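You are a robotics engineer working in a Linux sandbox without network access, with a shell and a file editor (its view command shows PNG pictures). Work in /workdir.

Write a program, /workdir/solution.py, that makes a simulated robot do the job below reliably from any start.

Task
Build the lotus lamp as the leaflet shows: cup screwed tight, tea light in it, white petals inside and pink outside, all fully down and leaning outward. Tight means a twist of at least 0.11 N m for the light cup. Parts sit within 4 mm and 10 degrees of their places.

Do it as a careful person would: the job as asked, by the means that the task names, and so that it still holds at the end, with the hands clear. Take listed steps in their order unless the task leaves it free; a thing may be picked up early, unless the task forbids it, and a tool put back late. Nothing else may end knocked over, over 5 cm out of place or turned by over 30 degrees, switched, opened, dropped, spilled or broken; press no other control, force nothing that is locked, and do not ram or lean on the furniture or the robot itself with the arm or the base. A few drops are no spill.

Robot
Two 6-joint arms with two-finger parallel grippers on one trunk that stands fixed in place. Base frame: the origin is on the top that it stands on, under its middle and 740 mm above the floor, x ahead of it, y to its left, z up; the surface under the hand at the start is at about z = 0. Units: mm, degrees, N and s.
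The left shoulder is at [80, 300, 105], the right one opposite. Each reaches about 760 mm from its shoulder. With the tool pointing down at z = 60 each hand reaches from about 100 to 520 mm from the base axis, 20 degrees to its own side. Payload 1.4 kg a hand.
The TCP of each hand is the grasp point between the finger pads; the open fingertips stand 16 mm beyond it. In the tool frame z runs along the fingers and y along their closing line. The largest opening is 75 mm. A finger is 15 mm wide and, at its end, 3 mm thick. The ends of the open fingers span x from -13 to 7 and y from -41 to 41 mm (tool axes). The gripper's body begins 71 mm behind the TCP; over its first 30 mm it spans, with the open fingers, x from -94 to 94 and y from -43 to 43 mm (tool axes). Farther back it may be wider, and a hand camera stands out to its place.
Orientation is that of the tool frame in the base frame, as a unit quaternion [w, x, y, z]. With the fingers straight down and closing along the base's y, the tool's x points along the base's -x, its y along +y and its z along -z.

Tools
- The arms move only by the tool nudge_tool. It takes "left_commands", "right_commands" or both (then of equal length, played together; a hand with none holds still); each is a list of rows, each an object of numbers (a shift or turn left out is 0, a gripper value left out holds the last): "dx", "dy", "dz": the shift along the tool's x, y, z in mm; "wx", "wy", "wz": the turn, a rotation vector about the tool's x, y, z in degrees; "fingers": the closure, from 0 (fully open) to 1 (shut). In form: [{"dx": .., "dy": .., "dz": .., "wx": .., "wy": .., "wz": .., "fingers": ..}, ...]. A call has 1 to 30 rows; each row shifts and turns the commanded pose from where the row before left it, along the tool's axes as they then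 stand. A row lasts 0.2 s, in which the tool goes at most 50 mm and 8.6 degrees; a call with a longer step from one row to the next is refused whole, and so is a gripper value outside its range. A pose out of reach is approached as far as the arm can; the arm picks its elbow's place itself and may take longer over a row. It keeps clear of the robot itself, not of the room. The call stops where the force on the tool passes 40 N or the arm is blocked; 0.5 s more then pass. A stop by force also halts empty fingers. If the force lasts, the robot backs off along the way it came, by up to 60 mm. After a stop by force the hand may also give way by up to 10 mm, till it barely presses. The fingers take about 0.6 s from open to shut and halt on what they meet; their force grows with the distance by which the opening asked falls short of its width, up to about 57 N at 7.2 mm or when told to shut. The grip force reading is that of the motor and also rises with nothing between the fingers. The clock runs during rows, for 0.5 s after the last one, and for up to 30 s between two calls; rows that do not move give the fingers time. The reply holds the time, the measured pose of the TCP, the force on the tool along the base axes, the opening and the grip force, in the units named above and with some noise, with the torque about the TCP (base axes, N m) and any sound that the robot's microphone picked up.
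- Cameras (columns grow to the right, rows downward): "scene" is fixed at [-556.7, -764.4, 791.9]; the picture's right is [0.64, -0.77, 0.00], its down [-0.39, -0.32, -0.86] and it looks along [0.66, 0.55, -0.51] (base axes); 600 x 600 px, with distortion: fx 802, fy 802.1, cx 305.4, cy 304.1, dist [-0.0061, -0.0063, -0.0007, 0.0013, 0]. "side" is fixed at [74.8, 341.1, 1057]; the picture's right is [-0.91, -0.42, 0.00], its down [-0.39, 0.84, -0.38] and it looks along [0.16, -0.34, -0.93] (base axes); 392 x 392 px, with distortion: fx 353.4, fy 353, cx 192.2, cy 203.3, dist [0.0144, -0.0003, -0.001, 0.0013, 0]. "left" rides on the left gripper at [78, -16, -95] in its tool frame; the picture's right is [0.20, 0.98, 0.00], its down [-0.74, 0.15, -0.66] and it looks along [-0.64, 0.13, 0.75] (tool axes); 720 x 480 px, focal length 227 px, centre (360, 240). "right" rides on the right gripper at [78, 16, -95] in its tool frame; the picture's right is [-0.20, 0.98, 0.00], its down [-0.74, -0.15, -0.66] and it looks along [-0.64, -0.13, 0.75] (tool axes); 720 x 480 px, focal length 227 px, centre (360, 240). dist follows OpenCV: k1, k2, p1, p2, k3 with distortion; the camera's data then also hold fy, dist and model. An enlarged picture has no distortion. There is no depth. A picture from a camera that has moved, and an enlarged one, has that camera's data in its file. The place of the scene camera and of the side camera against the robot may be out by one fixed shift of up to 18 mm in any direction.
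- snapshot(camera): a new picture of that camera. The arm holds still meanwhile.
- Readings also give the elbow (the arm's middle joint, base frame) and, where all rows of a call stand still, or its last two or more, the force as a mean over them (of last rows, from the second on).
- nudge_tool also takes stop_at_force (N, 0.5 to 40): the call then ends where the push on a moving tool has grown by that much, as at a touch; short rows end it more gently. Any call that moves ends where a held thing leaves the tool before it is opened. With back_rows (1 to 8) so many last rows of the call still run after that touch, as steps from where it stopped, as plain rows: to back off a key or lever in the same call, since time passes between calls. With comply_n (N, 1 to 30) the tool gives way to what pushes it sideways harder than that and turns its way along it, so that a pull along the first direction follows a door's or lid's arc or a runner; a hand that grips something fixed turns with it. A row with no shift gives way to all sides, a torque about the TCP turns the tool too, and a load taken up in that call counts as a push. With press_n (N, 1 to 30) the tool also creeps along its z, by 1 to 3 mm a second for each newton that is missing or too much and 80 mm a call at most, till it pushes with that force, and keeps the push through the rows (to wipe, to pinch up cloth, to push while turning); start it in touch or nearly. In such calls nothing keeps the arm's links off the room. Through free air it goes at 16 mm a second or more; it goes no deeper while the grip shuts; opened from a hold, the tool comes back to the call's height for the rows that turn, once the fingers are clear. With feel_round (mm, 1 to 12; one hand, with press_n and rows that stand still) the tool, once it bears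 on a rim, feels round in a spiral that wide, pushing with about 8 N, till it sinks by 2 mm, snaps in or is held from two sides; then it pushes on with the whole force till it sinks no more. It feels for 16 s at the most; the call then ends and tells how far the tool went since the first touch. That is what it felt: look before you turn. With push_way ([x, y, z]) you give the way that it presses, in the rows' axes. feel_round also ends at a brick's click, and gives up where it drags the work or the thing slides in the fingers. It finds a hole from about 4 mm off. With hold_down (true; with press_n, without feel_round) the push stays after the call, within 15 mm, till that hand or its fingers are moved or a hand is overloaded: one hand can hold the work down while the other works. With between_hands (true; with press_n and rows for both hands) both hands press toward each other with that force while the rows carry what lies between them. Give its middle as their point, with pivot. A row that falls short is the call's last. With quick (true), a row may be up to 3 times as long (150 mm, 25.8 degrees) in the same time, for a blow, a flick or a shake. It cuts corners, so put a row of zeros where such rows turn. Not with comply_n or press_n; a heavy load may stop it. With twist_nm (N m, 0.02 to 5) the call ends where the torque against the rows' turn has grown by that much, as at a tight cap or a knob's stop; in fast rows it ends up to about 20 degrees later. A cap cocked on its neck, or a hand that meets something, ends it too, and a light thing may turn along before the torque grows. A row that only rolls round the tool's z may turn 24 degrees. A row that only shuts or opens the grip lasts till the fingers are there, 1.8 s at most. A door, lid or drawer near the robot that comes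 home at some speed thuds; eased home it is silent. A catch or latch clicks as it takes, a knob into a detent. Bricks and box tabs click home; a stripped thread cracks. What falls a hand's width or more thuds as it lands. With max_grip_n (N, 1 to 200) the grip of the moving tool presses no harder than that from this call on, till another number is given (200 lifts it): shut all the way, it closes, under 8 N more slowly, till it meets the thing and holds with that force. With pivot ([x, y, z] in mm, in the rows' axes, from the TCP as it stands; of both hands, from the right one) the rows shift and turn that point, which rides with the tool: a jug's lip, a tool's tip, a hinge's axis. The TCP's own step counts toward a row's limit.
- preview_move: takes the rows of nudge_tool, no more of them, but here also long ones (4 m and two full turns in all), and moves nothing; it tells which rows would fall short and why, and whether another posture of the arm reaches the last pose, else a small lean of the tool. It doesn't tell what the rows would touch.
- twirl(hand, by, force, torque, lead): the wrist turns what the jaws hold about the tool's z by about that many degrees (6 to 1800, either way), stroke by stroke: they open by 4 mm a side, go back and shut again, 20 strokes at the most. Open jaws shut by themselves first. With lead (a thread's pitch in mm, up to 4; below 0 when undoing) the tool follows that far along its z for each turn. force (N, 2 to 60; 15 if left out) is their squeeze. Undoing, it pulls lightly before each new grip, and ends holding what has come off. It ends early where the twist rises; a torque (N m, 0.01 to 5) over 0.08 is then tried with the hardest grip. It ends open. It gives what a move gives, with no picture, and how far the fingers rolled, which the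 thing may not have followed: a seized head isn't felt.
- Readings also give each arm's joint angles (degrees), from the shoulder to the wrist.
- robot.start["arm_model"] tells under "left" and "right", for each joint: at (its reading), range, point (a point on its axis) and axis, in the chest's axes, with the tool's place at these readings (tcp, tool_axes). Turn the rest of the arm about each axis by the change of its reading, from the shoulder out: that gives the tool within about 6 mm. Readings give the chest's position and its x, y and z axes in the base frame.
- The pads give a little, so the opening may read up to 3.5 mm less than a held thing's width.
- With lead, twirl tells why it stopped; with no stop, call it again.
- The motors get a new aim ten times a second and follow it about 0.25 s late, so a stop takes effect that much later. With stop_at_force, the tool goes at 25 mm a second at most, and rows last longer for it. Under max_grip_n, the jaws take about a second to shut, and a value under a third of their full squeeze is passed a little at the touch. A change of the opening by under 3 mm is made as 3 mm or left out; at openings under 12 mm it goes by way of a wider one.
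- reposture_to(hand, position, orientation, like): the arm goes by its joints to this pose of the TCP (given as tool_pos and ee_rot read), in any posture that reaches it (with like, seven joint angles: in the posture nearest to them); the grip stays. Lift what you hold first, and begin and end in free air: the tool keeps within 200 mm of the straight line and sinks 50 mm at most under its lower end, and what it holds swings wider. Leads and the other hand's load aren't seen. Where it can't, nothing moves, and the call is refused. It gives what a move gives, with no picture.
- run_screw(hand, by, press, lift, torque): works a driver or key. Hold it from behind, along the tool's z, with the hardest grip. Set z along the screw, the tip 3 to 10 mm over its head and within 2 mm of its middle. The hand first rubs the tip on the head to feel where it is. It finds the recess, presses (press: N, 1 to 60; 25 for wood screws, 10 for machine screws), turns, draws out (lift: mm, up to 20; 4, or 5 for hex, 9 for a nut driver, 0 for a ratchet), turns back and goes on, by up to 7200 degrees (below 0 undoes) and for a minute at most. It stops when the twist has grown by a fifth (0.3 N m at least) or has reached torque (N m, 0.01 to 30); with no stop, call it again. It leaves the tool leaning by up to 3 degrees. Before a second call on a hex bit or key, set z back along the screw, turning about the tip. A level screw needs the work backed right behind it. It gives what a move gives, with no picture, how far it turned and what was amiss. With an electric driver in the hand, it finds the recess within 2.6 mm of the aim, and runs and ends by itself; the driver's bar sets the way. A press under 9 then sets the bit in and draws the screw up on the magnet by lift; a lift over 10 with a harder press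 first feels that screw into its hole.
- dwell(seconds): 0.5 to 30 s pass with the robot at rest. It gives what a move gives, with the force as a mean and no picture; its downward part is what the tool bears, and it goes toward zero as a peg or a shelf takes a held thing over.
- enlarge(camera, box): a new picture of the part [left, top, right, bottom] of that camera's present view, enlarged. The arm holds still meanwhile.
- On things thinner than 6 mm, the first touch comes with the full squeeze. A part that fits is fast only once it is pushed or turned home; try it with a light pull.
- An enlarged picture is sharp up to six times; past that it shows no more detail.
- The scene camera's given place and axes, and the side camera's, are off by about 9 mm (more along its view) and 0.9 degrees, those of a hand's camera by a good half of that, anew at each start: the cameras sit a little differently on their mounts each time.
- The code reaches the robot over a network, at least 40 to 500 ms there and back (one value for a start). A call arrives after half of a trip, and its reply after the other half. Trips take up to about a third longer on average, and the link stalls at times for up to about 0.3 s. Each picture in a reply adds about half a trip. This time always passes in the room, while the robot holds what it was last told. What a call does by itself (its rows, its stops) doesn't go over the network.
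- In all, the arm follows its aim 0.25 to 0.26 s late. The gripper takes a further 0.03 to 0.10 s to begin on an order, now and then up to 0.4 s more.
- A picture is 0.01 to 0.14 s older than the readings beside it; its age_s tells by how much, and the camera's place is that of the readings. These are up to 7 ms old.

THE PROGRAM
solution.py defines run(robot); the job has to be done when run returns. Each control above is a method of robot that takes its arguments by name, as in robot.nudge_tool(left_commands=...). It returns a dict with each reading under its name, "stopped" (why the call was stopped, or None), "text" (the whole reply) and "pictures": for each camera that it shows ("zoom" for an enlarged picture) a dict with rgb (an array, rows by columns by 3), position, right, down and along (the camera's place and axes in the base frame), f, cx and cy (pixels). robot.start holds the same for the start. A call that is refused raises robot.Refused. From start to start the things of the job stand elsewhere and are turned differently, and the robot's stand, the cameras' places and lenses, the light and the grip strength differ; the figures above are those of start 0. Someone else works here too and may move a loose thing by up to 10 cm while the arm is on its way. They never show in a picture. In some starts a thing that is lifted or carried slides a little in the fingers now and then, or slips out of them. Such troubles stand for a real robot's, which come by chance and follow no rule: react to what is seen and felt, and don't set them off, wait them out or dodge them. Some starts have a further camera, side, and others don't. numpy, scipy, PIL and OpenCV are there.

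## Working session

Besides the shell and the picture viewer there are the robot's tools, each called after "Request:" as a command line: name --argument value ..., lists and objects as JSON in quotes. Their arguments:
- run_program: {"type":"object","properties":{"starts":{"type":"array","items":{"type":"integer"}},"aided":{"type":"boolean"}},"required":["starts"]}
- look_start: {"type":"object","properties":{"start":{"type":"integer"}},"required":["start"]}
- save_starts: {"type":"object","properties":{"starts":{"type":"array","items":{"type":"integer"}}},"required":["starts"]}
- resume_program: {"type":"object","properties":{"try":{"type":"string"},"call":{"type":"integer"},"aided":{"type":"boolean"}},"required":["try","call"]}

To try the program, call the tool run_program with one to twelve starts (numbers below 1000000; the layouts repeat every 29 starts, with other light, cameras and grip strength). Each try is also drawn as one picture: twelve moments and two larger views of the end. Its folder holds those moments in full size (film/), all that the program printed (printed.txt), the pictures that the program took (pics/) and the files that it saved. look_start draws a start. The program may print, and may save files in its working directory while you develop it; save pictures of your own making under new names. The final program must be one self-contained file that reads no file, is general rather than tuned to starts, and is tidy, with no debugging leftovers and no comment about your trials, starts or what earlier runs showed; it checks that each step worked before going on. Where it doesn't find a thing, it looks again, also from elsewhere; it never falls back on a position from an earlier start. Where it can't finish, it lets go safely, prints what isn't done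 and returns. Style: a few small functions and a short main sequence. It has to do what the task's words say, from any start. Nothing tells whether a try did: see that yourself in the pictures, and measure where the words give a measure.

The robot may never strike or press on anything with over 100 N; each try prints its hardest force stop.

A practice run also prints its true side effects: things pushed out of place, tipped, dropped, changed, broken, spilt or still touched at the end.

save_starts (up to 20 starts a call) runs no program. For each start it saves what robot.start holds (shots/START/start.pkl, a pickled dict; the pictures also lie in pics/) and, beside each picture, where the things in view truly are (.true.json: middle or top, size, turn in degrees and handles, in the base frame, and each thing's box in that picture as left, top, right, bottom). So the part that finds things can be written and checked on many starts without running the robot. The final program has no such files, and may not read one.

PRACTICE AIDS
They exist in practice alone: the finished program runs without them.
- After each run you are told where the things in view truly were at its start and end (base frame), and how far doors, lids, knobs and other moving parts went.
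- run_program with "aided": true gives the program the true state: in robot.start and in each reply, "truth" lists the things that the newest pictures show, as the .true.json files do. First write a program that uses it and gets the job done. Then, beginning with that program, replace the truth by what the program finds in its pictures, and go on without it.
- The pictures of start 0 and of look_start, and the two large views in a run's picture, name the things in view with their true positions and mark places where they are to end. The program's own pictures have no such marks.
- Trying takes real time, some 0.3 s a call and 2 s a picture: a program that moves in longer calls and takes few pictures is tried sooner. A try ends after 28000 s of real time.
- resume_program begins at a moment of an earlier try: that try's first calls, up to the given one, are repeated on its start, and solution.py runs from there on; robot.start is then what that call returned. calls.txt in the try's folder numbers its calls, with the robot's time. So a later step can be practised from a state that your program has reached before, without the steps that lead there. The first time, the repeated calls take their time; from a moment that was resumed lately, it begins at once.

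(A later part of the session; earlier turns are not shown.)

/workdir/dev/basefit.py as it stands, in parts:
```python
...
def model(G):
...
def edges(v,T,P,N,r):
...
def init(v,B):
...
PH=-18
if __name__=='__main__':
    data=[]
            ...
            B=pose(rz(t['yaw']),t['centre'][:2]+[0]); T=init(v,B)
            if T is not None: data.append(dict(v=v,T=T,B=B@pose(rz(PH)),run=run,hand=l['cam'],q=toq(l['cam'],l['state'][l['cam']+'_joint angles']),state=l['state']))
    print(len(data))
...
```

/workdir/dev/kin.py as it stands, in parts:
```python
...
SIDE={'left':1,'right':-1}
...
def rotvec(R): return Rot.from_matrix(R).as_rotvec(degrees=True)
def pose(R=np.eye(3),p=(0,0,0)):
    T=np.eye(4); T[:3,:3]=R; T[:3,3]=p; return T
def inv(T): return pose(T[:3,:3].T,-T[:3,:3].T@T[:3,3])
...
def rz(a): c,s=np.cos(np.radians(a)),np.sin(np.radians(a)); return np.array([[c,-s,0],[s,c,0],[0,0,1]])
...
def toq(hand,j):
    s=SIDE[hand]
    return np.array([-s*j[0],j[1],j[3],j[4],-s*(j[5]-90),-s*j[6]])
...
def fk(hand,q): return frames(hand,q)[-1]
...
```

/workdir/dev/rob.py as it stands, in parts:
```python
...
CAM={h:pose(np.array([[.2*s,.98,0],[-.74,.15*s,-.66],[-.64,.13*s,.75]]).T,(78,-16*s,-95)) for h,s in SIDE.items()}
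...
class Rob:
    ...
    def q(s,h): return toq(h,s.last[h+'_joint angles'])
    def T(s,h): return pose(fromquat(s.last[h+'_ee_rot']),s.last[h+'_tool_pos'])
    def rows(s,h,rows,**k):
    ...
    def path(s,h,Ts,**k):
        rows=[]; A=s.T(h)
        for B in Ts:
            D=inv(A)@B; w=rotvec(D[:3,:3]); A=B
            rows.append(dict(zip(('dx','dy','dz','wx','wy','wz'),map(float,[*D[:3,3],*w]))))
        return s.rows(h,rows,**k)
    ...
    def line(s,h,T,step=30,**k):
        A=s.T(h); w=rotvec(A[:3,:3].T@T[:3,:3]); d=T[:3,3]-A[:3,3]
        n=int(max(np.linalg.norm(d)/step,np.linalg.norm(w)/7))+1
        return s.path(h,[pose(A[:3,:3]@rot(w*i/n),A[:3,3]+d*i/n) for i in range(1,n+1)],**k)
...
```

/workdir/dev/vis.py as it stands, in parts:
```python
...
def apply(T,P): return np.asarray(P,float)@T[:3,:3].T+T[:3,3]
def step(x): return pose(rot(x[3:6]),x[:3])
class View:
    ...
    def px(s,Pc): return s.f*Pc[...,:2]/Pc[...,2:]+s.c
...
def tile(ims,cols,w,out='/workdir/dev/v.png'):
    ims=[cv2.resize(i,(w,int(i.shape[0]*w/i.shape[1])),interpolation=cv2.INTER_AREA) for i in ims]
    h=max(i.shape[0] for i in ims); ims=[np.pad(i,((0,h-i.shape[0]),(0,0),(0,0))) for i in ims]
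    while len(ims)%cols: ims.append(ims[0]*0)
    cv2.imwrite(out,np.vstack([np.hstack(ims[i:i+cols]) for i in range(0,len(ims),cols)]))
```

Request:
run_program --starts '[10,4,19]' --aided true

```text
start 10: the program ran to its end; ended at 124 s after 76 calls; force stops 0; side effects: none; picture: runs/007_start10/film.png
truly, at the start (base frame, mm): lotus base middle [340.0, 26.0, 32.0], turned 0.0 degrees; lotus petal middle [258.0, 351.0, 48.0], turned -90.0 degrees; lotus petal middle [158.0, 382.0, 4.0], turned -25.0 degrees; lotus petal middle [374.0, 411.0, 4.0], turned -81.0 degrees; lotus petal middle [501.0, 414.0, 4.0], turned -41.0 degrees; lotus petal middle [378.0, 233.0, 48.0], turned -90.0 degrees; lotus petal middle [112.0, -22.0, 11.0], turned 169.0 degrees; lotus petal middle [452.0, -125.0, 11.0], turned 59.0 degrees; lotus petal middle [294.0, -264.0, 27.0], turned 13.0 degrees; lotus petal middle [139.0, 160.0, 11.0], turned 119.0 degrees; lotus petal middle [137.0, -142.0, 11.0], turned 93.0 degrees; battery tea light middle [104.0, 43.0, 23.0], turned 82.0 degrees; light cup middle [207.0, 74.0, 14.0], turned -102.0 degrees; petal rack middle [297.0, 275.0, 14.0], turned -90.0 degrees; tail feather middle [432.0, -407.0, 10.0], turned 2.0 degrees; tail feather middle [357.0, -407.0, 10.0], turned -2.0 degrees
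truly, at the end (base frame, mm): lotus base middle [340.0, 26.0, 32.0], turned 0.0 degrees; lotus petal middle [258.0, 351.0, 48.0], turned -90.0 degrees; lotus petal middle [158.0, 382.0, 4.0], turned -25.0 degrees; lotus petal middle [374.0, 411.0, 4.0], turned -81.0 degrees; lotus petal middle [501.0, 414.0, 4.0], turned -41.0 degrees; lotus petal middle [378.0, 233.0, 48.0], turned -90.0 degrees; lotus petal middle [112.0, -22.0, 11.0], turned 169.0 degrees; lotus petal middle [452.0, -125.0, 11.0], turned 59.0 degrees; lotus petal middle [294.0, -264.0, 27.0], turned 13.0 degrees; lotus petal middle [139.0, 160.0, 11.0], turned 119.0 degrees; lotus petal middle [137.0, -142.0, 11.0], turned 93.0 degrees; battery tea light middle [104.0, 43.0, 23.0], turned 82.0 degrees; light cup middle [207.0, 74.0, 14.0], turned -102.0 degrees; leaflet middle [601.0, 46.0, 133.0], turned -90.0 degrees
left {'name': 'lotus petal', 'centre': [258.0, 351.0, 48.0], 'size': [55.0, 57.0, 82.0], 'yaw': -90.0, 'tilt': 3, 'foot_top_z': [5.0, 91.0]}
left {'name': 'lotus petal', 'centre': [158.0, 382.0, 4.0], 'size': [55.0, 57.0, 82.0], 'yaw': -25.0, 'tilt': 57, 'foot_top_z': [-43.0, 50.0]}
left {'name': 'lotus petal', 'centre': [139.0, 160.0, 11.0], 'size': [46.0, 29.0, 91.0], 'yaw': 119.0, 'tilt': 101, 'foot_top_z': [-12.0, 34.0]}
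left {'name': 'battery tea light', 'centre': [104.0, 43.0, 23.0], 'size': [38.0, 38.0, 45.0], 'yaw': 82.0, 'tilt': 0, 'foot_top_z': [0.0, 45.0]}
left {'name': 'light cup', 'centre': [207.0, 74.0, 14.0], 'size': [46.0, 44.0, 28.0], 'yaw': -102.0, 'tilt': 0, 'foot_top_z': [0.0, 28.0]}
right {'name': 'lotus petal', 'centre': [112.0, -22.0, 11.0], 'size': [46.0, 29.0, 91.0], 'yaw': 169.0, 'tilt': 101, 'foot_top_z': [-12.0, 34.0]}
(np.float64(0.9963201248034211), array([ 13.89204131,  -5.67924604,  61.04660813,  54.55871721,
       -44.17525962, -18.00031784]))
(np.float64(0.9971489060117207), array([ 18.55692372,  -1.89815499,  48.87037147,  65.34127904,
       -47.21030902, -32.14273528]))

start 4: the program ran to its end; ended at 135 s after 83 calls; force stops 0; side effects: none; picture: runs/007_start4/film.png
truly, at the start (base frame, mm): lotus base middle [424.0, -90.0, 32.0], turned -86.0 degrees; lotus petal middle [140.0, 20.0, 4.0], turned -14.0 degrees; lotus petal middle [97.0, -109.0, 4.0], turned 95.0 degrees; lotus petal middle [329.0, 283.0, 4.0], turned -155.0 degrees; lotus petal middle [528.0, 225.0, 4.0], turned -95.0 degrees; lotus petal middle [428.0, 83.0, 48.0], turned -90.0 degrees; lotus petal middle [188.0, -379.0, 11.0], turned 165.0 degrees; lotus petal middle [494.0, -278.0, 11.0], turned -43.0 degrees; lotus petal middle [305.0, -469.0, 11.0], turned 159.0 degrees; lotus petal middle [268.0, -172.0, 11.0], turned -46.0 degrees; lotus petal middle [430.0, -274.0, 27.0], turned 95.0 degrees; battery tea light middle [271.0, -78.0, 23.0], turned 26.0 degrees; light cup middle [137.0, -244.0, 14.0], turned -86.0 degrees; petal rack middle [347.0, -325.0, 14.0], turned -90.0 degrees; petal rack middle [347.0, 125.0, 14.0], turned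 -90.0 degrees; tail feather middle [407.0, -557.0, 10.0], turned -2.0 degrees
truly, at the end (base frame, mm): lotus base middle [424.0, -90.0, 32.0], turned -86.0 degrees; lotus petal middle [140.0, 20.0, 4.0], turned -14.0 degrees; lotus petal middle [97.0, -109.0, 4.0], turned 95.0 degrees; lotus petal middle [329.0, 283.0, 4.0], turned -155.0 degrees; lotus petal middle [528.0, 225.0, 4.0], turned -95.0 degrees; lotus petal middle [428.0, 83.0, 48.0], turned -90.0 degrees; lotus petal middle [188.0, -379.0, 11.0], turned 165.0 degrees; lotus petal middle [494.0, -278.0, 11.0], turned -43.0 degrees; lotus petal middle [305.0, -469.0, 11.0], turned 159.0 degrees; lotus petal middle [268.0, -172.0, 11.0], turned -46.0 degrees; lotus petal middle [430.0, -274.0, 27.0], turned 95.0 degrees; battery tea light middle [271.0, -78.0, 23.0], turned 26.0 degrees; light cup middle [137.0, -244.0, 14.0], turned -86.0 degrees; leaflet middle [646.0, -100.0, 133.0], turned -90.0 degrees
left {'name': 'lotus petal', 'centre': [140.0, 20.0, 4.0], 'size': [55.0, 57.0, 82.0], 'yaw': -14.0, 'tilt': 57, 'foot_top_z': [-43.0, 50.0]}
left {'name': 'lotus petal', 'centre': [428.0, 83.0, 48.0], 'size': [55.0, 57.0, 82.0], 'yaw': -90.0, 'tilt': 3, 'foot_top_z': [5.0, 91.0]}
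right {'name': 'lotus petal', 'centre': [97.0, -109.0, 4.0], 'size': [55.0, 57.0, 82.0], 'yaw': 95.0, 'tilt': 57, 'foot_top_z': [-43.0, 50.0]}
right {'name': 'lotus petal', 'centre': [188.0, -379.0, 11.0], 'size': [46.0, 29.0, 91.0], 'yaw': 165.0, 'tilt': 101, 'foot_top_z': [-12.0, 34.0]}
right {'name': 'battery tea light', 'centre': [271.0, -78.0, 23.0], 'size': [38.0, 38.0, 45.0], 'yaw': 26.0, 'tilt': 0, 'foot_top_z': [0.0, 45.0]}
right {'name': 'light cup', 'centre': [137.0, -244.0, 14.0], 'size': [46.0, 44.0, 28.0], 'yaw': -86.0, 'tilt': 0, 'foot_top_z': [0.0, 28.0]}
(np.float64(0.9995174544083395), array([  7.64930552,  -0.66489992,  37.96308253,  72.97031357,
       -27.75179013, -19.25655444]))
(np.float64(0.9967549307398813), array([ 18.55692372,  -1.89815499,  48.87037147,  65.34127904,
       -47.21030902, -32.14273528]))

start 19: the program ran to its end; ended at 160 s after 98 calls; force stops 0; side effects: none; picture: runs/007_start19/film.png
truly, at the start (base frame, mm): lotus base middle [381.0, -1.0, 32.0], turned -94.0 degrees; lotus petal middle [169.0, 405.0, 4.0], turned 93.0 degrees; lotus petal middle [308.0, 225.0, 48.0], turned -90.0 degrees; lotus petal middle [108.0, 153.0, 4.0], turned -141.0 degrees; lotus petal middle [295.0, 394.0, 4.0], turned 70.0 degrees; lotus petal middle [483.0, 182.0, 4.0], turned 52.0 degrees; lotus petal middle [147.0, -121.0, 11.0], turned -101.0 degrees; lotus petal middle [353.0, -352.0, 11.0], turned 75.0 degrees; lotus petal middle [179.0, -299.0, 11.0], turned -143.0 degrees; lotus petal middle [475.0, -275.0, 11.0], turned 180.0 degrees; lotus petal middle [213.0, -174.0, 11.0], turned -138.0 degrees; battery tea light middle [239.0, -12.0, 23.0], turned 130.0 degrees; light cup middle [222.0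, 61.0, 14.0], turned 93.0 degrees; petal rack middle [347.0, 225.0, 14.0], turned -90.0 degrees; petal rack middle [347.0, -225.0, 14.0], turned -90.0 degrees; tail feather middle [407.0, -457.0, 10.0], turned -2.0 degrees
truly, at the end (base frame, mm): lotus base middle [381.0, -1.0, 32.0], turned -94.0 degrees; lotus petal middle [169.0, 405.0, 4.0], turned 93.0 degrees; lotus petal middle [308.0, 225.0, 48.0], turned -90.0 degrees; lotus petal middle [108.0, 153.0, 4.0], turned -141.0 degrees; lotus petal middle [295.0, 394.0, 4.0], turned 70.0 degrees; lotus petal middle [483.0, 182.0, 4.0], turned 52.0 degrees; lotus petal middle [147.0, -121.0, 11.0], turned -101.0 degrees; lotus petal middle [353.0, -352.0, 11.0], turned 75.0 degrees; lotus petal middle [179.0, -299.0, 11.0], turned -143.0 degrees; lotus petal middle [475.0, -275.0, 11.0], turned 180.0 degrees; lotus petal middle [213.0, -174.0, 11.0], turned -138.0 degrees; battery tea light middle [239.0, -12.0, 23.0], turned 130.0 degrees; light cup middle [222.0, 61.0, 14.0], turned 93.0 degrees; leaflet middle [646.0, 0.0, 133.0], turned -90.0 degrees
left {'name': 'lotus petal', 'centre': [169.0, 405.0, 4.0], 'size': [55.0, 57.0, 82.0], 'yaw': 93.0, 'tilt': 57, 'foot_top_z': [-43.0, 50.0]}
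left {'name': 'lotus petal', 'centre': [308.0, 225.0, 48.0], 'size': [55.0, 57.0, 82.0], 'yaw': -90.0, 'tilt': 3, 'foot_top_z': [5.0, 91.0]}
left {'name': 'battery tea light', 'centre': [239.0, -12.0, 23.0], 'size': [38.0, 38.0, 45.0], 'yaw': 130.0, 'tilt': 0, 'foot_top_z': [0.0, 45.0]}
left {'name': 'light cup', 'centre': [222.0, 61.0, 14.0], 'size': [46.0, 44.0, 28.0], 'yaw': 93.0, 'tilt': 0, 'foot_top_z': [0.0, 28.0]}
right {'name': 'lotus petal', 'centre': [147.0, -121.0, 11.0], 'size': [46.0, 29.0, 91.0], 'yaw': -101.0, 'tilt': 101, 'foot_top_z': [-12.0, 34.0]}
right {'name': 'battery tea light', 'centre': [239.0, -12.0, 23.0], 'size': [38.0, 38.0, 45.0], 'yaw': 130.0, 'tilt': 0, 'foot_top_z': [0.0, 45.0]}
(np.float64(0.9993253672121812), array([  7.64930552,  -0.66489992,  37.96308253,  72.97031357,
       -27.75179013, -19.25655444]))
(np.float64(0.9958101414593423), array([ 42.00044163,  -5.44877107,  42.80626468,  73.19663849,
         0.21902022, -47.81475435]))
```

```bash
cd /workdir; ls -la --time-style=full-iso runs/007*/ | grep -E "log|solution"; python3 - <<'E'
import sys; sys.path.insert(0,'dev')
import pickle,collections
from vis import *
for s in (10,4,19):
    L=pickle.load(open(f'runs/007_start{s}/log.pkl','rb'))
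    print(s,collections.Counter((l['cam'],l['tag']) for l in L))
E
```

```text
-rw-r--r--  1 agent agent 35377532 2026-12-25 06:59:40.041197646 +0000 log.pkl
-rw-r--r--  1 agent agent     2909 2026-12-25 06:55:51.902383868 +0000 solution.py
-rw-r--r--  1 agent agent 45782933 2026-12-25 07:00:25.685199572 +0000 log.pkl
-rw-r--r--  1 agent agent     2909 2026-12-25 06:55:51.403784971 +0000 solution.py
-rw-r--r--  1 agent agent 37458674 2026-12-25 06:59:52.785198184 +0000 log.pkl
-rw-r--r--  1 agent agent     2909 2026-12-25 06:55:51.284698606 +0000 solution.py
10 Counter({('left', 'base'): 6, ('left', 'lotus petal 55.0 3'): 6, ('right', 'base'): 6, ('left', 'battery tea light 38.0 0'): 4, ('left', 'light cup 46.0 0'): 4, ('right', 'other'): 2, ('left', 'fing0'): 1, ('right', 'fing0'): 1, ('left', 'fing0.5'): 1, ('right', 'fing0.5'): 1, ('left', 'fing1'): 1, ('right', 'fing1'): 1})
4 Counter({('left', 'base'): 6, ('left', 'lotus petal 55.0 3'): 6, ('right', 'base'): 6, ('right', 'lotus petal 46.0 101'): 6, ('right', 'battery tea light 38.0 0'): 4, ('right', 'other'): 2, ('left', 'fing0'): 1, ('right', 'fing0'): 1, ('left', 'fing0.5'): 1, ('right', 'fing0.5'): 1, ('left', 'fing1'): 1, ('right', 'fing1'): 1})
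19 Counter({('left', 'base'): 6, ('left', 'lotus petal 55.0 3'): 6, ('right', 'base'): 6, ('right', 'lotus petal 46.0 101'): 6, ('left', 'battery tea light 38.0 0'): 4, ('left', 'light cup 46.0 0'): 4, ('right', 'battery tea light 38.0 0'): 4, ('right', 'other'): 2, ('left', 'fing0'): 1, ('right', 'fing0'): 1, ('left', 'fing0.5'): 1, ('right', 'fing0.5'): 1, ('left', 'fing1'): 1, ('right', 'fing1'): 1})
```

```bash
cd /workdir; python3 - <<'E'
import sys; sys.path.insert(0,'dev')
import pickle,collections
from vis import *
L=pickle.load(open(f'runs/007_start19/log.pkl','rb'))
ims=[l['pic']['rgb'][...,::-1] for l in L if 'petal' in l['tag']]+[l['pic']['rgb'][...,::-1] for l in L if 'cup' in l['tag']][2:]+[l['pic']['rgb'][...,::-1] for l in L if 'tea' in l['tag']][1:3]
tile(ims,4,480)
ims=[(255*(l['pic']['rgb'][...,::-1]/255)**.6).astype(np.uint8) for l in L if 'other' in l['tag'] or ('fing' in l['tag'] and l['cam']=='left')]
tile(ims,3,640,'dev/v2.png')
E
```

```text
(no output)
```

View /workdir/dev/v.png

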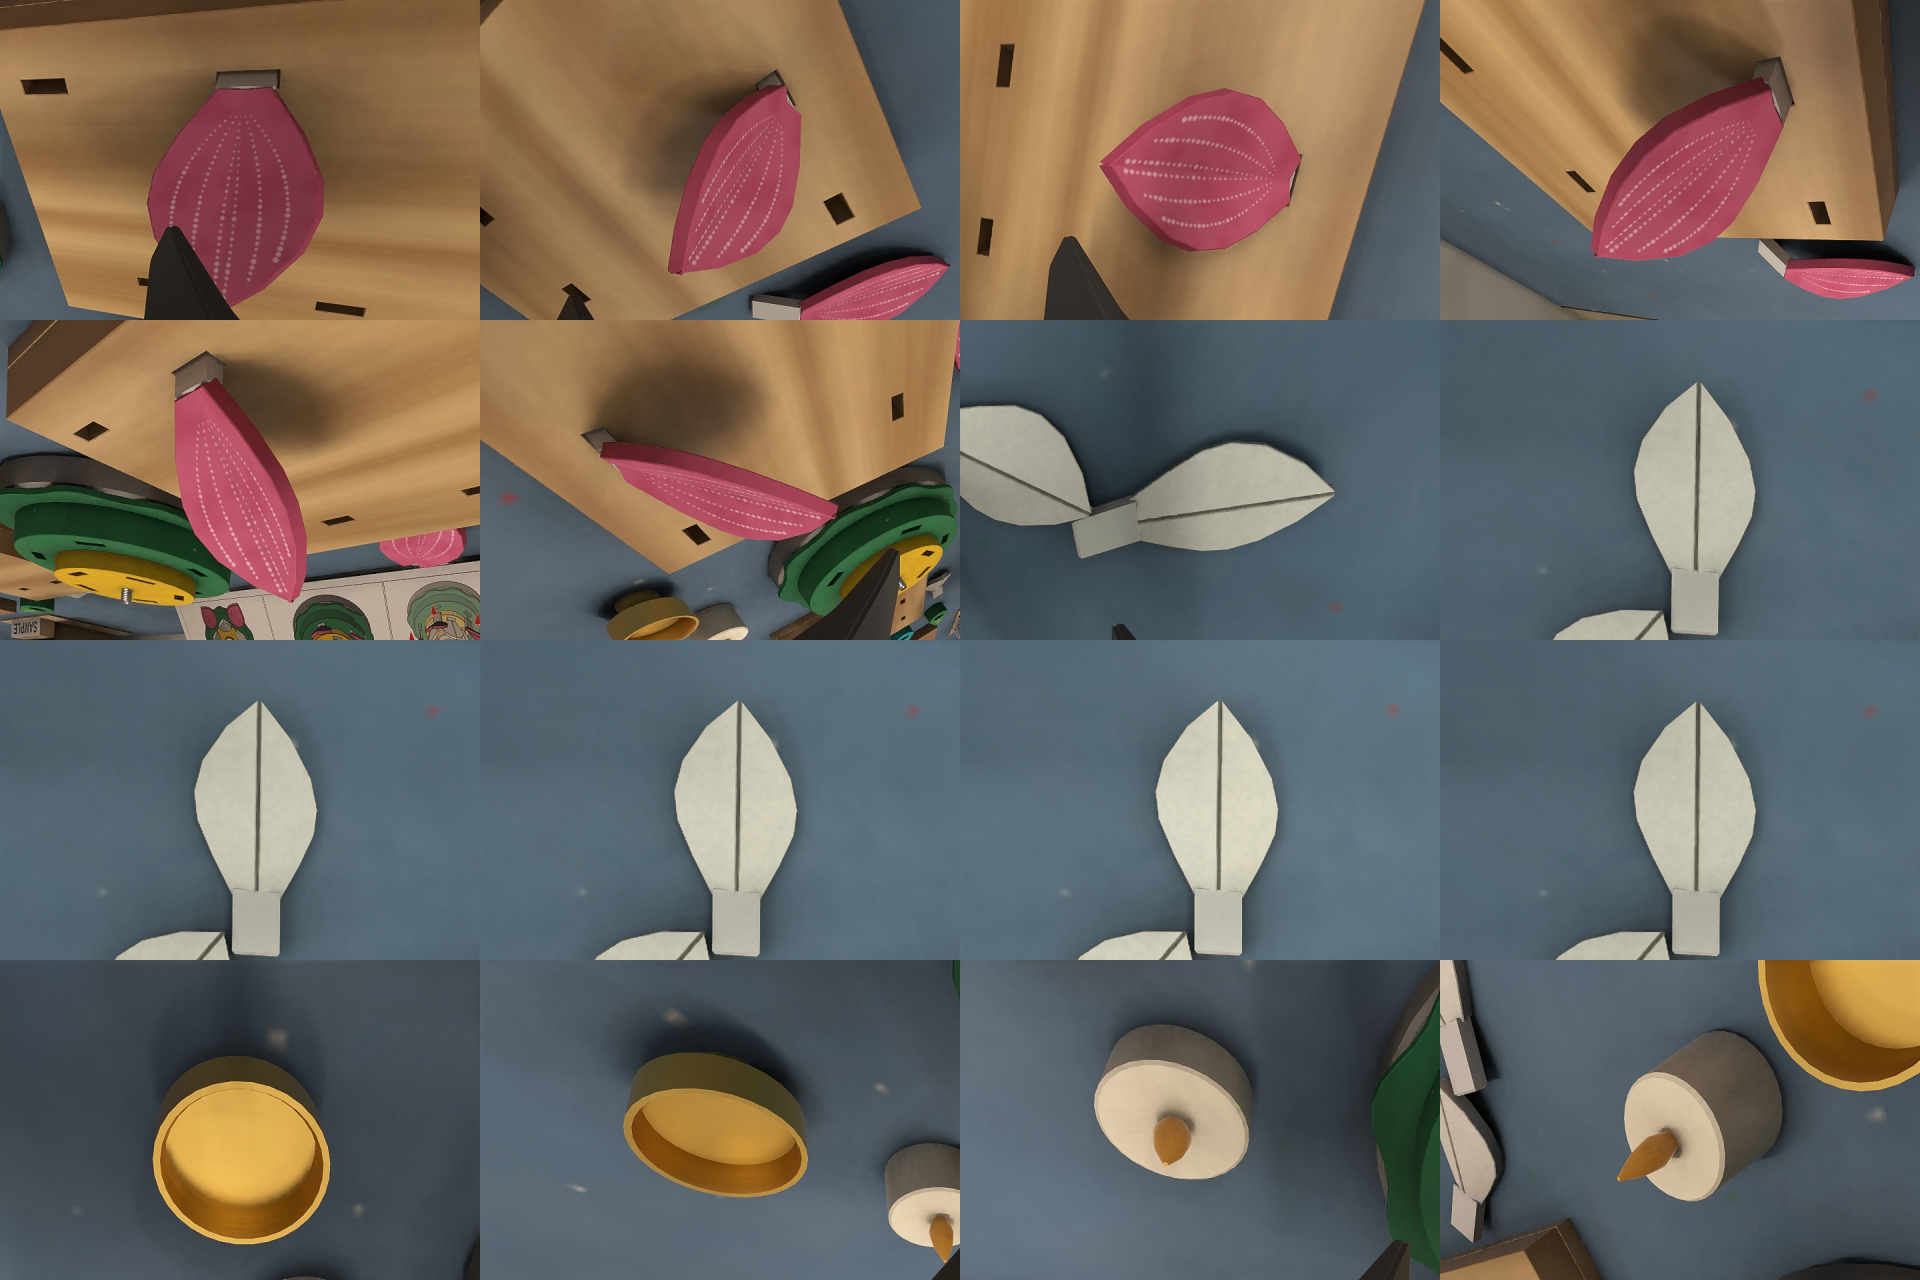

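View /workdir/dev/v2.png

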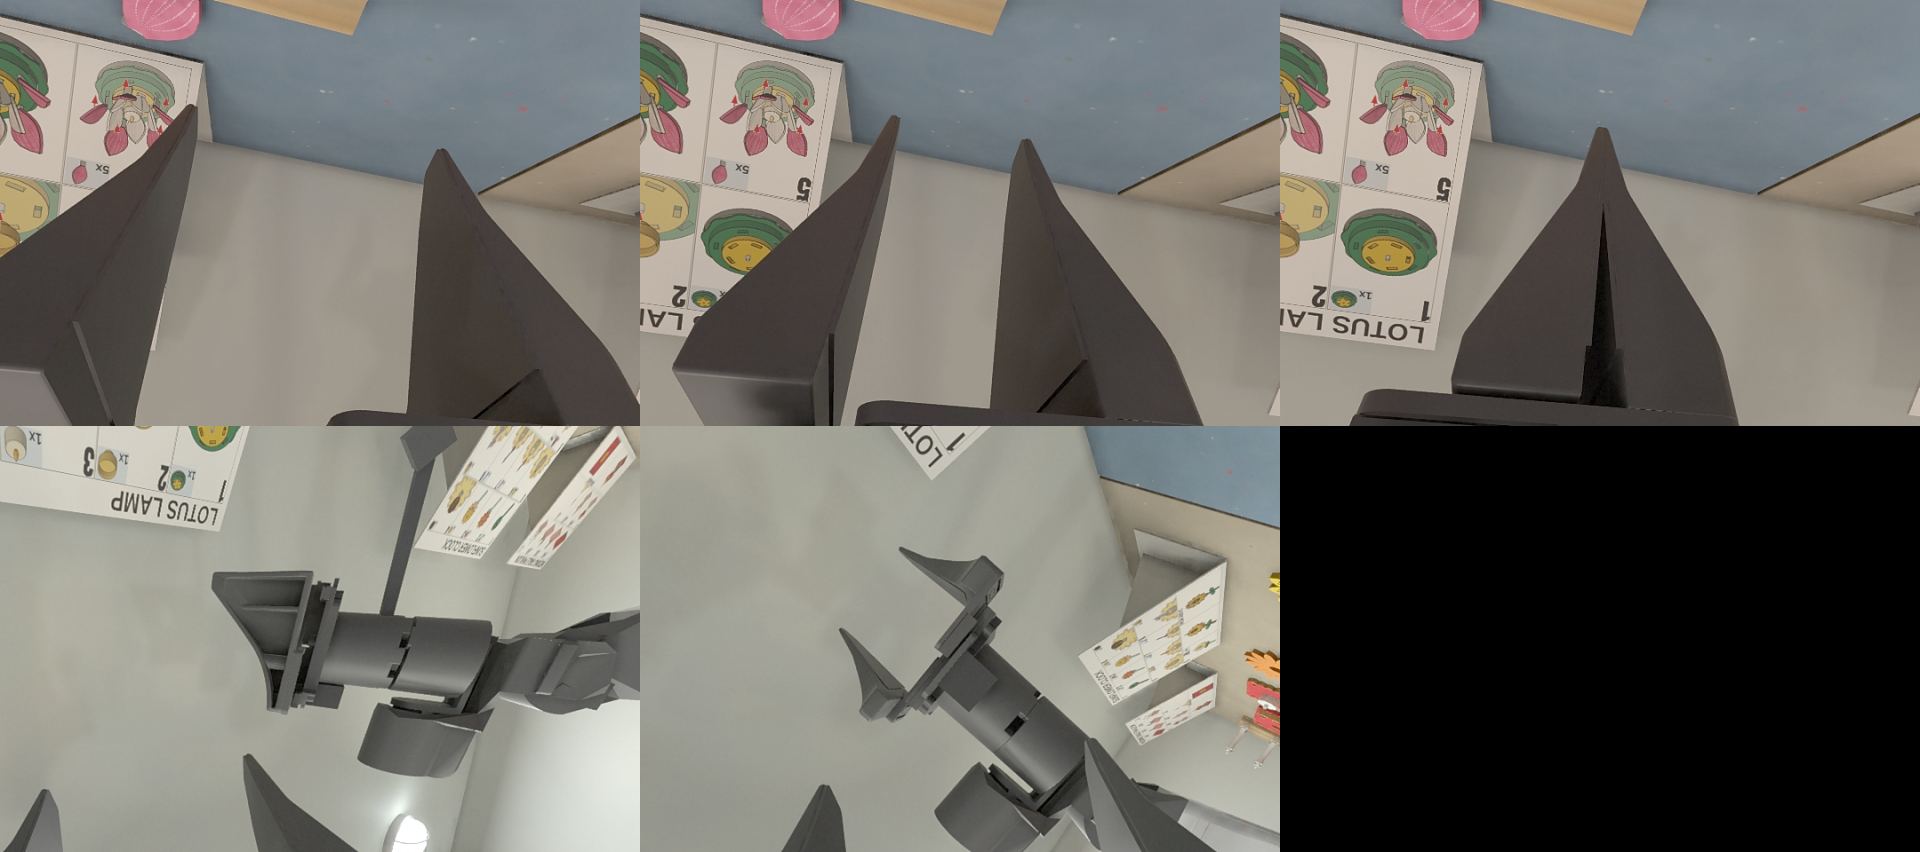

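```bash
cd /workdir; cat > dev/cal0.py <<'E'
# offline calibration of a log, using base views
import pickle,sys
from vis import *
from rob import CAM
import basefit
S=37.5/36
G=dict(ri=37.5,wi=18.33*S,ti=6.51*S,Ry=46.9*S,zy=53.,ro=57.65*S,wo=18.4*S,to=6.55*S,Rg=70.7*S,zg=53-11.6*S)
P,N,K=basefit.model(G)
def readq(st,h):
    return toq(h,st[h+'_joint angles'])
def fine(st,h):
    q=readq(st,h); p=np.array(st[h+'_tool_pos'])
    return least_squares(lambda x:np.r_[(x-q)/.03,(fk(h,x)[:3,3]-[0,0,0]-p)/.12],q).x
def tool(h,q,p): M=pose(p=(60,300*SIDE[h],105)); return M@step(p[12:18])@inv(M)@fk(h,q+p[:6])
def camera(h,q,p): return tool(h,q,p)@CAM[h]@step(p[6:12])
def calibrate(L):
    data=[]
    for l in L:
        if l['tag']!='base': continue
        v=View(l['pic']); t=[t for t in l['truth'] if t['name']=='lotus base'][0]
        B=pose(rz(t['yaw']),t['centre'][:2]+[0]); T=basefit.init(v,B)
        if T is None: continue
        T=T@pose(p=(0,0,55)); T[:3,3]*=S; T=T@pose(p=(0,0,-53))
        for it,r in enumerate((8,5,3)):
            e,n,ok=basefit.edges(v,T,P,N,r); ok&=(K%2==0)|(it>0)
            s=least_squares(lambda x:((v.px(apply(T@step(x),P))-e)*n).sum(1)[ok],np.zeros(6),loss='cauchy',f_scale=r/6); T=T@step(s.x)
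        if np.median(abs(s.fun))<.3: data.append((l['cam'],fine(l['state'],l['cam']),T,B@pose(rz(-18))))
    cal={}
    for h in SIDE:
        D=[d for d in data if d[0]==h]
        prior=np.r_[.5,.5,.5,3,2,2.5,4,4,4,.3,.3,.3,12,6,3,.5,.5,.1]
        def res(p):
            o=[]
            for _,q,T,B in D:
                E=inv(B@pose(p=(0,0,53)))@camera(h,q,p)@T@pose(p=(0,0,53)); o+=[*E[:3,3]/.4,*rotvec(E[:3,:3])/.12]
            return np.r_[o,p/prior]
        s=least_squares(res,np.zeros(18)); cal[h]=s.x
        print(h,len(D),s.x.round(1),'rms',(s.fun[:-18].reshape(-1,6).std(0)*[.4,.4,.4,.12,.12,.12]).round(2))
    for l in L:
        if l['cam'] in SIDE: l['C']=camera(l['cam'],fine(l['state'],l['cam']),cal[l['cam']])
        l['tool']={h:tool(h,fine(l['state'],h),cal[h]) for h in SIDE}
    return cal
if __name__=='__main__':
    for r in sys.argv[1:]:
        L=pickle.load(open(r+'/log.pkl','rb')); cal=calibrate(L); pickle.dump(L,open(r+'/log.pkl','wb'))
E
python3 dev/cal0.py runs/007_start19 runs/007_start10 runs/007_start4
cat > dev/rectify.py <<'E'
from vis import *
def rectify(v,C,Pl,xr,yr,s,grid=10):
    """Pl: plane frame in world; image of its xy plane with a grid"""
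    xs=np.arange(xr[0],xr[1],1/s); ys=np.arange(yr[1],yr[0],-1/s); X,Y=np.meshgrid(xs,ys)
    uv=v.px(apply(inv(C)@Pl,np.stack([X,Y,0*X],-1))).astype(np.float32)
    im=cv2.remap(v.rgb[...,::-1],uv[...,0],uv[...,1],cv2.INTER_CUBIC); im=(255*(im/255)**.6).astype(np.uint8); o=im.copy()
    for x in range(int(np.ceil(xr[0]/grid))*grid,xr[1],grid): u=int((x-xr[0])*s); cv2.line(o,(u,0),(u,len(ys)),(0,255,255)); cv2.putText(im,str(x),(u+1,10),0,.33,(0,0,255)); 
    for y in range(int(np.ceil(yr[0]/grid))*grid,yr[1],grid): u=int((yr[1]-y)*s); cv2.line(o,(0,u),(len(xs),u),(0,255,255)); cv2.putText(im,str(y),(0,u-1),0,.33,(0,0,255))
    return cv2.addWeighted(im,.75,o,.25,0)
E
python3 - <<'E'
import sys; sys.path.insert(0,'/workdir/dev')
import pickle
from rectify import *
L=pickle.load(open('/workdir/runs/007_start19/log.pkl','rb'))
o=[l for l in L if l['tag']=='other']
a=rectify(View(o[0]['pic']),o[0]['C'],o[0]['tool']['left']@pose(np.array([[1,0,0],[0,0,-1],[0,-1,0]]).T,(0,-41,0)),(-170,130),(-40,260),3,20)
b=rectify(View(o[1]['pic']),o[1]['C'],o[1]['tool']['left']@pose(np.array([[0,1,0],[0,0,-1],[-1,0,0]]).T,(-44,0,0)),(-150,150),(-40,260),3,20)
print([ (inv(l['tool']['left'])@l['C'])[:3,3].round() for l in o])
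tile([a,b],2,900)
E
```

```text
left 6 [-0.1 -0.1  0.6  0.5 -0.  -2.8  0.6 -0.8  7.3  0.2 -0.1 -0.2  5.   2.3
  0.5  0.5 -0.2 -0. ] rms [0.51 0.3  0.35 0.12 0.13 0.11]
right 5 [-0.5  0.3  0.5  0.8 -0.7  3.4 -2.3 -3.  -4.3  0.7  0.4  0.4  3.  -2.
  0.6 -0.6 -0.6 -0. ] rms [0.35 0.47 0.24 0.06 0.11 0.08]
left 5 [  0.4   0.3   0.3  -2.8   0.4   1.1  -1.3  -2.3  -3.2   0.3   0.2   0.3
 -12.8  -1.    1.5   0.4  -0.7   0. ] rms [0.2  0.38 0.25 0.14 0.08 0.07]
right 4 [ -0.2  -0.2   0.3  -2.5  -0.7  -3.   -3.6   3.    0.9   0.1  -0.1  -0.1
 -10.2   2.   -1.5  -0.1  -0.7  -0. ] rms [0.42 0.3  0.26 0.02 0.13 0.07]
left 6 [-0.2 -0.2 -0.2 -0.3 -0.3  1.2  0.8  0.4 10.   0.2 -0.1 -0.  -1.  -0.6
 -0.8  0.6  0.2 -0. ] rms [0.3  0.2  0.61 0.1  0.11 0.13]
right 5 [ -0.1  -0.6   0.2   2.1   1.   -1.2  -2.1   0.2 -10.4   0.2  -0.3  -0.2
   7.9   3.1  -1.8  -0.1   0.5  -0. ] rms [0.39 0.17 0.24 0.15 0.05 0.1 ]
[array([ -27., -379.,  -82.]), array([-404.,   -8., -105.])]
```

View /workdir/dev/v.png

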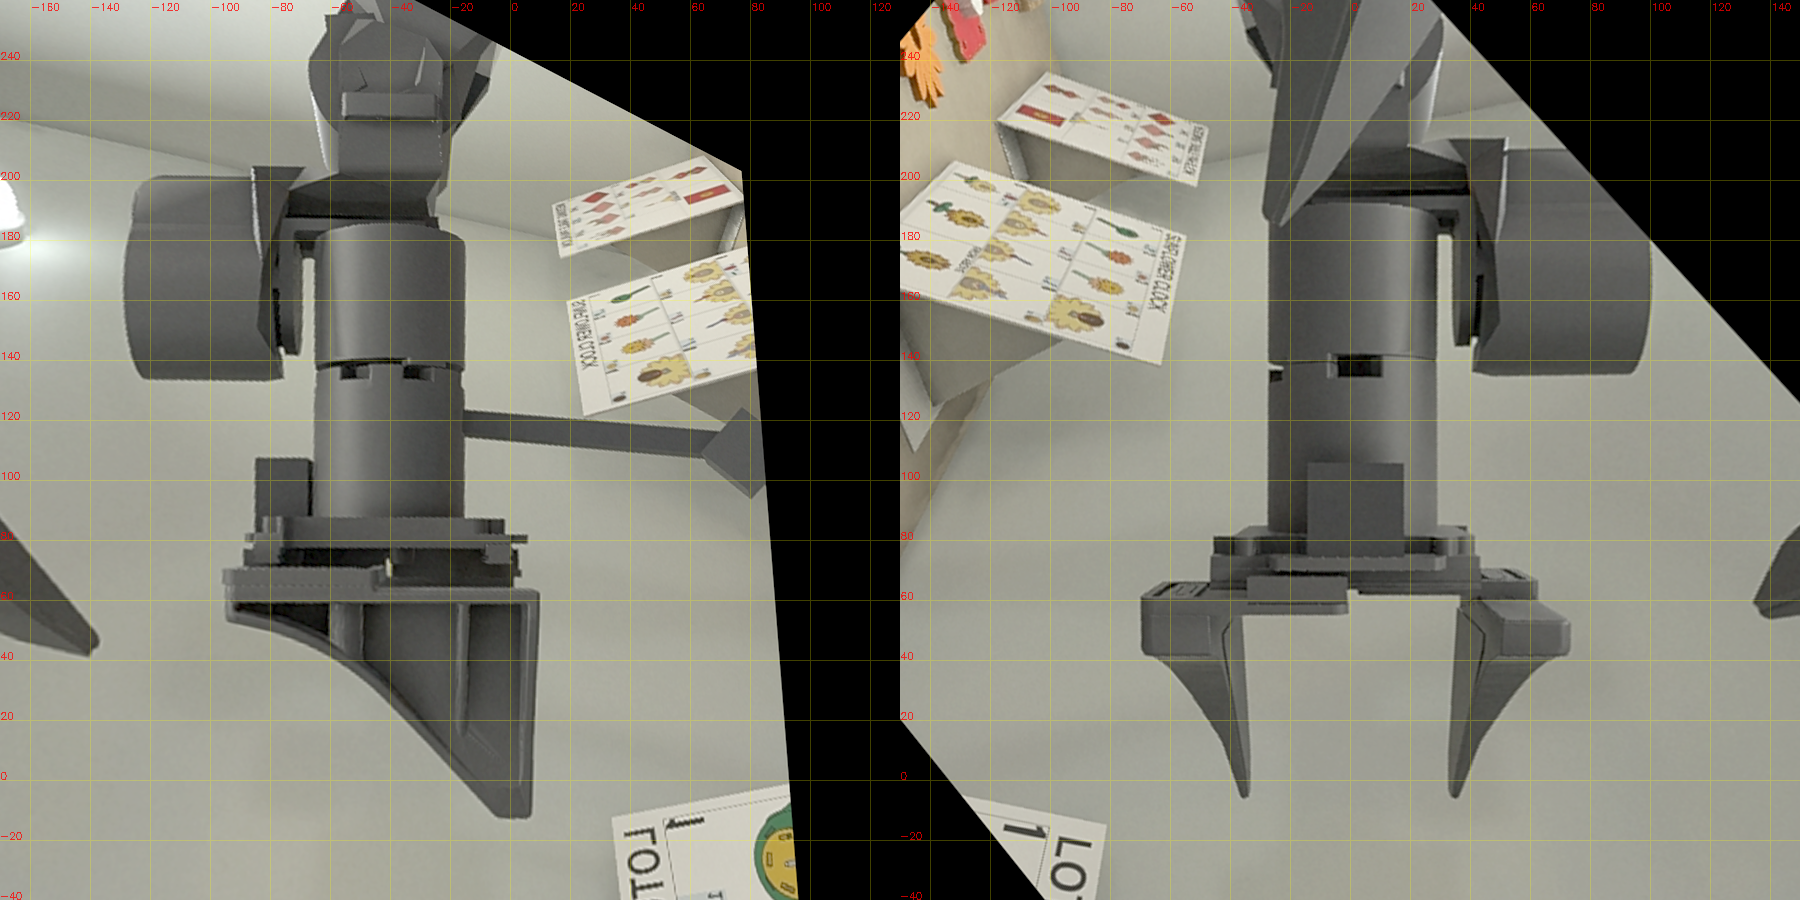

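```bash
cd /workdir; python3 - <<'E'
import sys; sys.path.insert(0,'/workdir/dev')
import pickle
from rectify import *
L=pickle.load(open('/workdir/runs/007_start19/log.pkl','rb'))
o=[l for l in L if l['tag']=='lotus petal 55.0 3']
Pk=pose(rz(-90)@rx(-3),(308,225,48))@pose(p=(0,-25.5,-41))
print(Pk[:3,3])
ims=[]
for i in (0,2):
    ims.append(rectify(View(o[i]['pic']),o[i]['C'],Pk@pose(rx(-42),(0,0,25))@pose(rx(90),(0,-3.5,0)),(-35,35),(-15,85),8,5))
ims.append(rectify(View(o[5]['pic']),o[5]['C'],Pk@pose(np.array([[0,1,0],[0,0,1],[1,0,0]]).T,(0,0,0)),(-10,60),(-10,90),8,5))
o=[l for l in L if l['tag']=='lotus petal 46.0 101']
ims.append(rectify(View(o[1]['pic']),o[1]['C'],pose(rz(-101+180),(147,-121,7)),(-35,35),(-50,50),8,5))
tile(ims,4,480)
E
```

```text
[280.38917266 225.           8.39075596]
```

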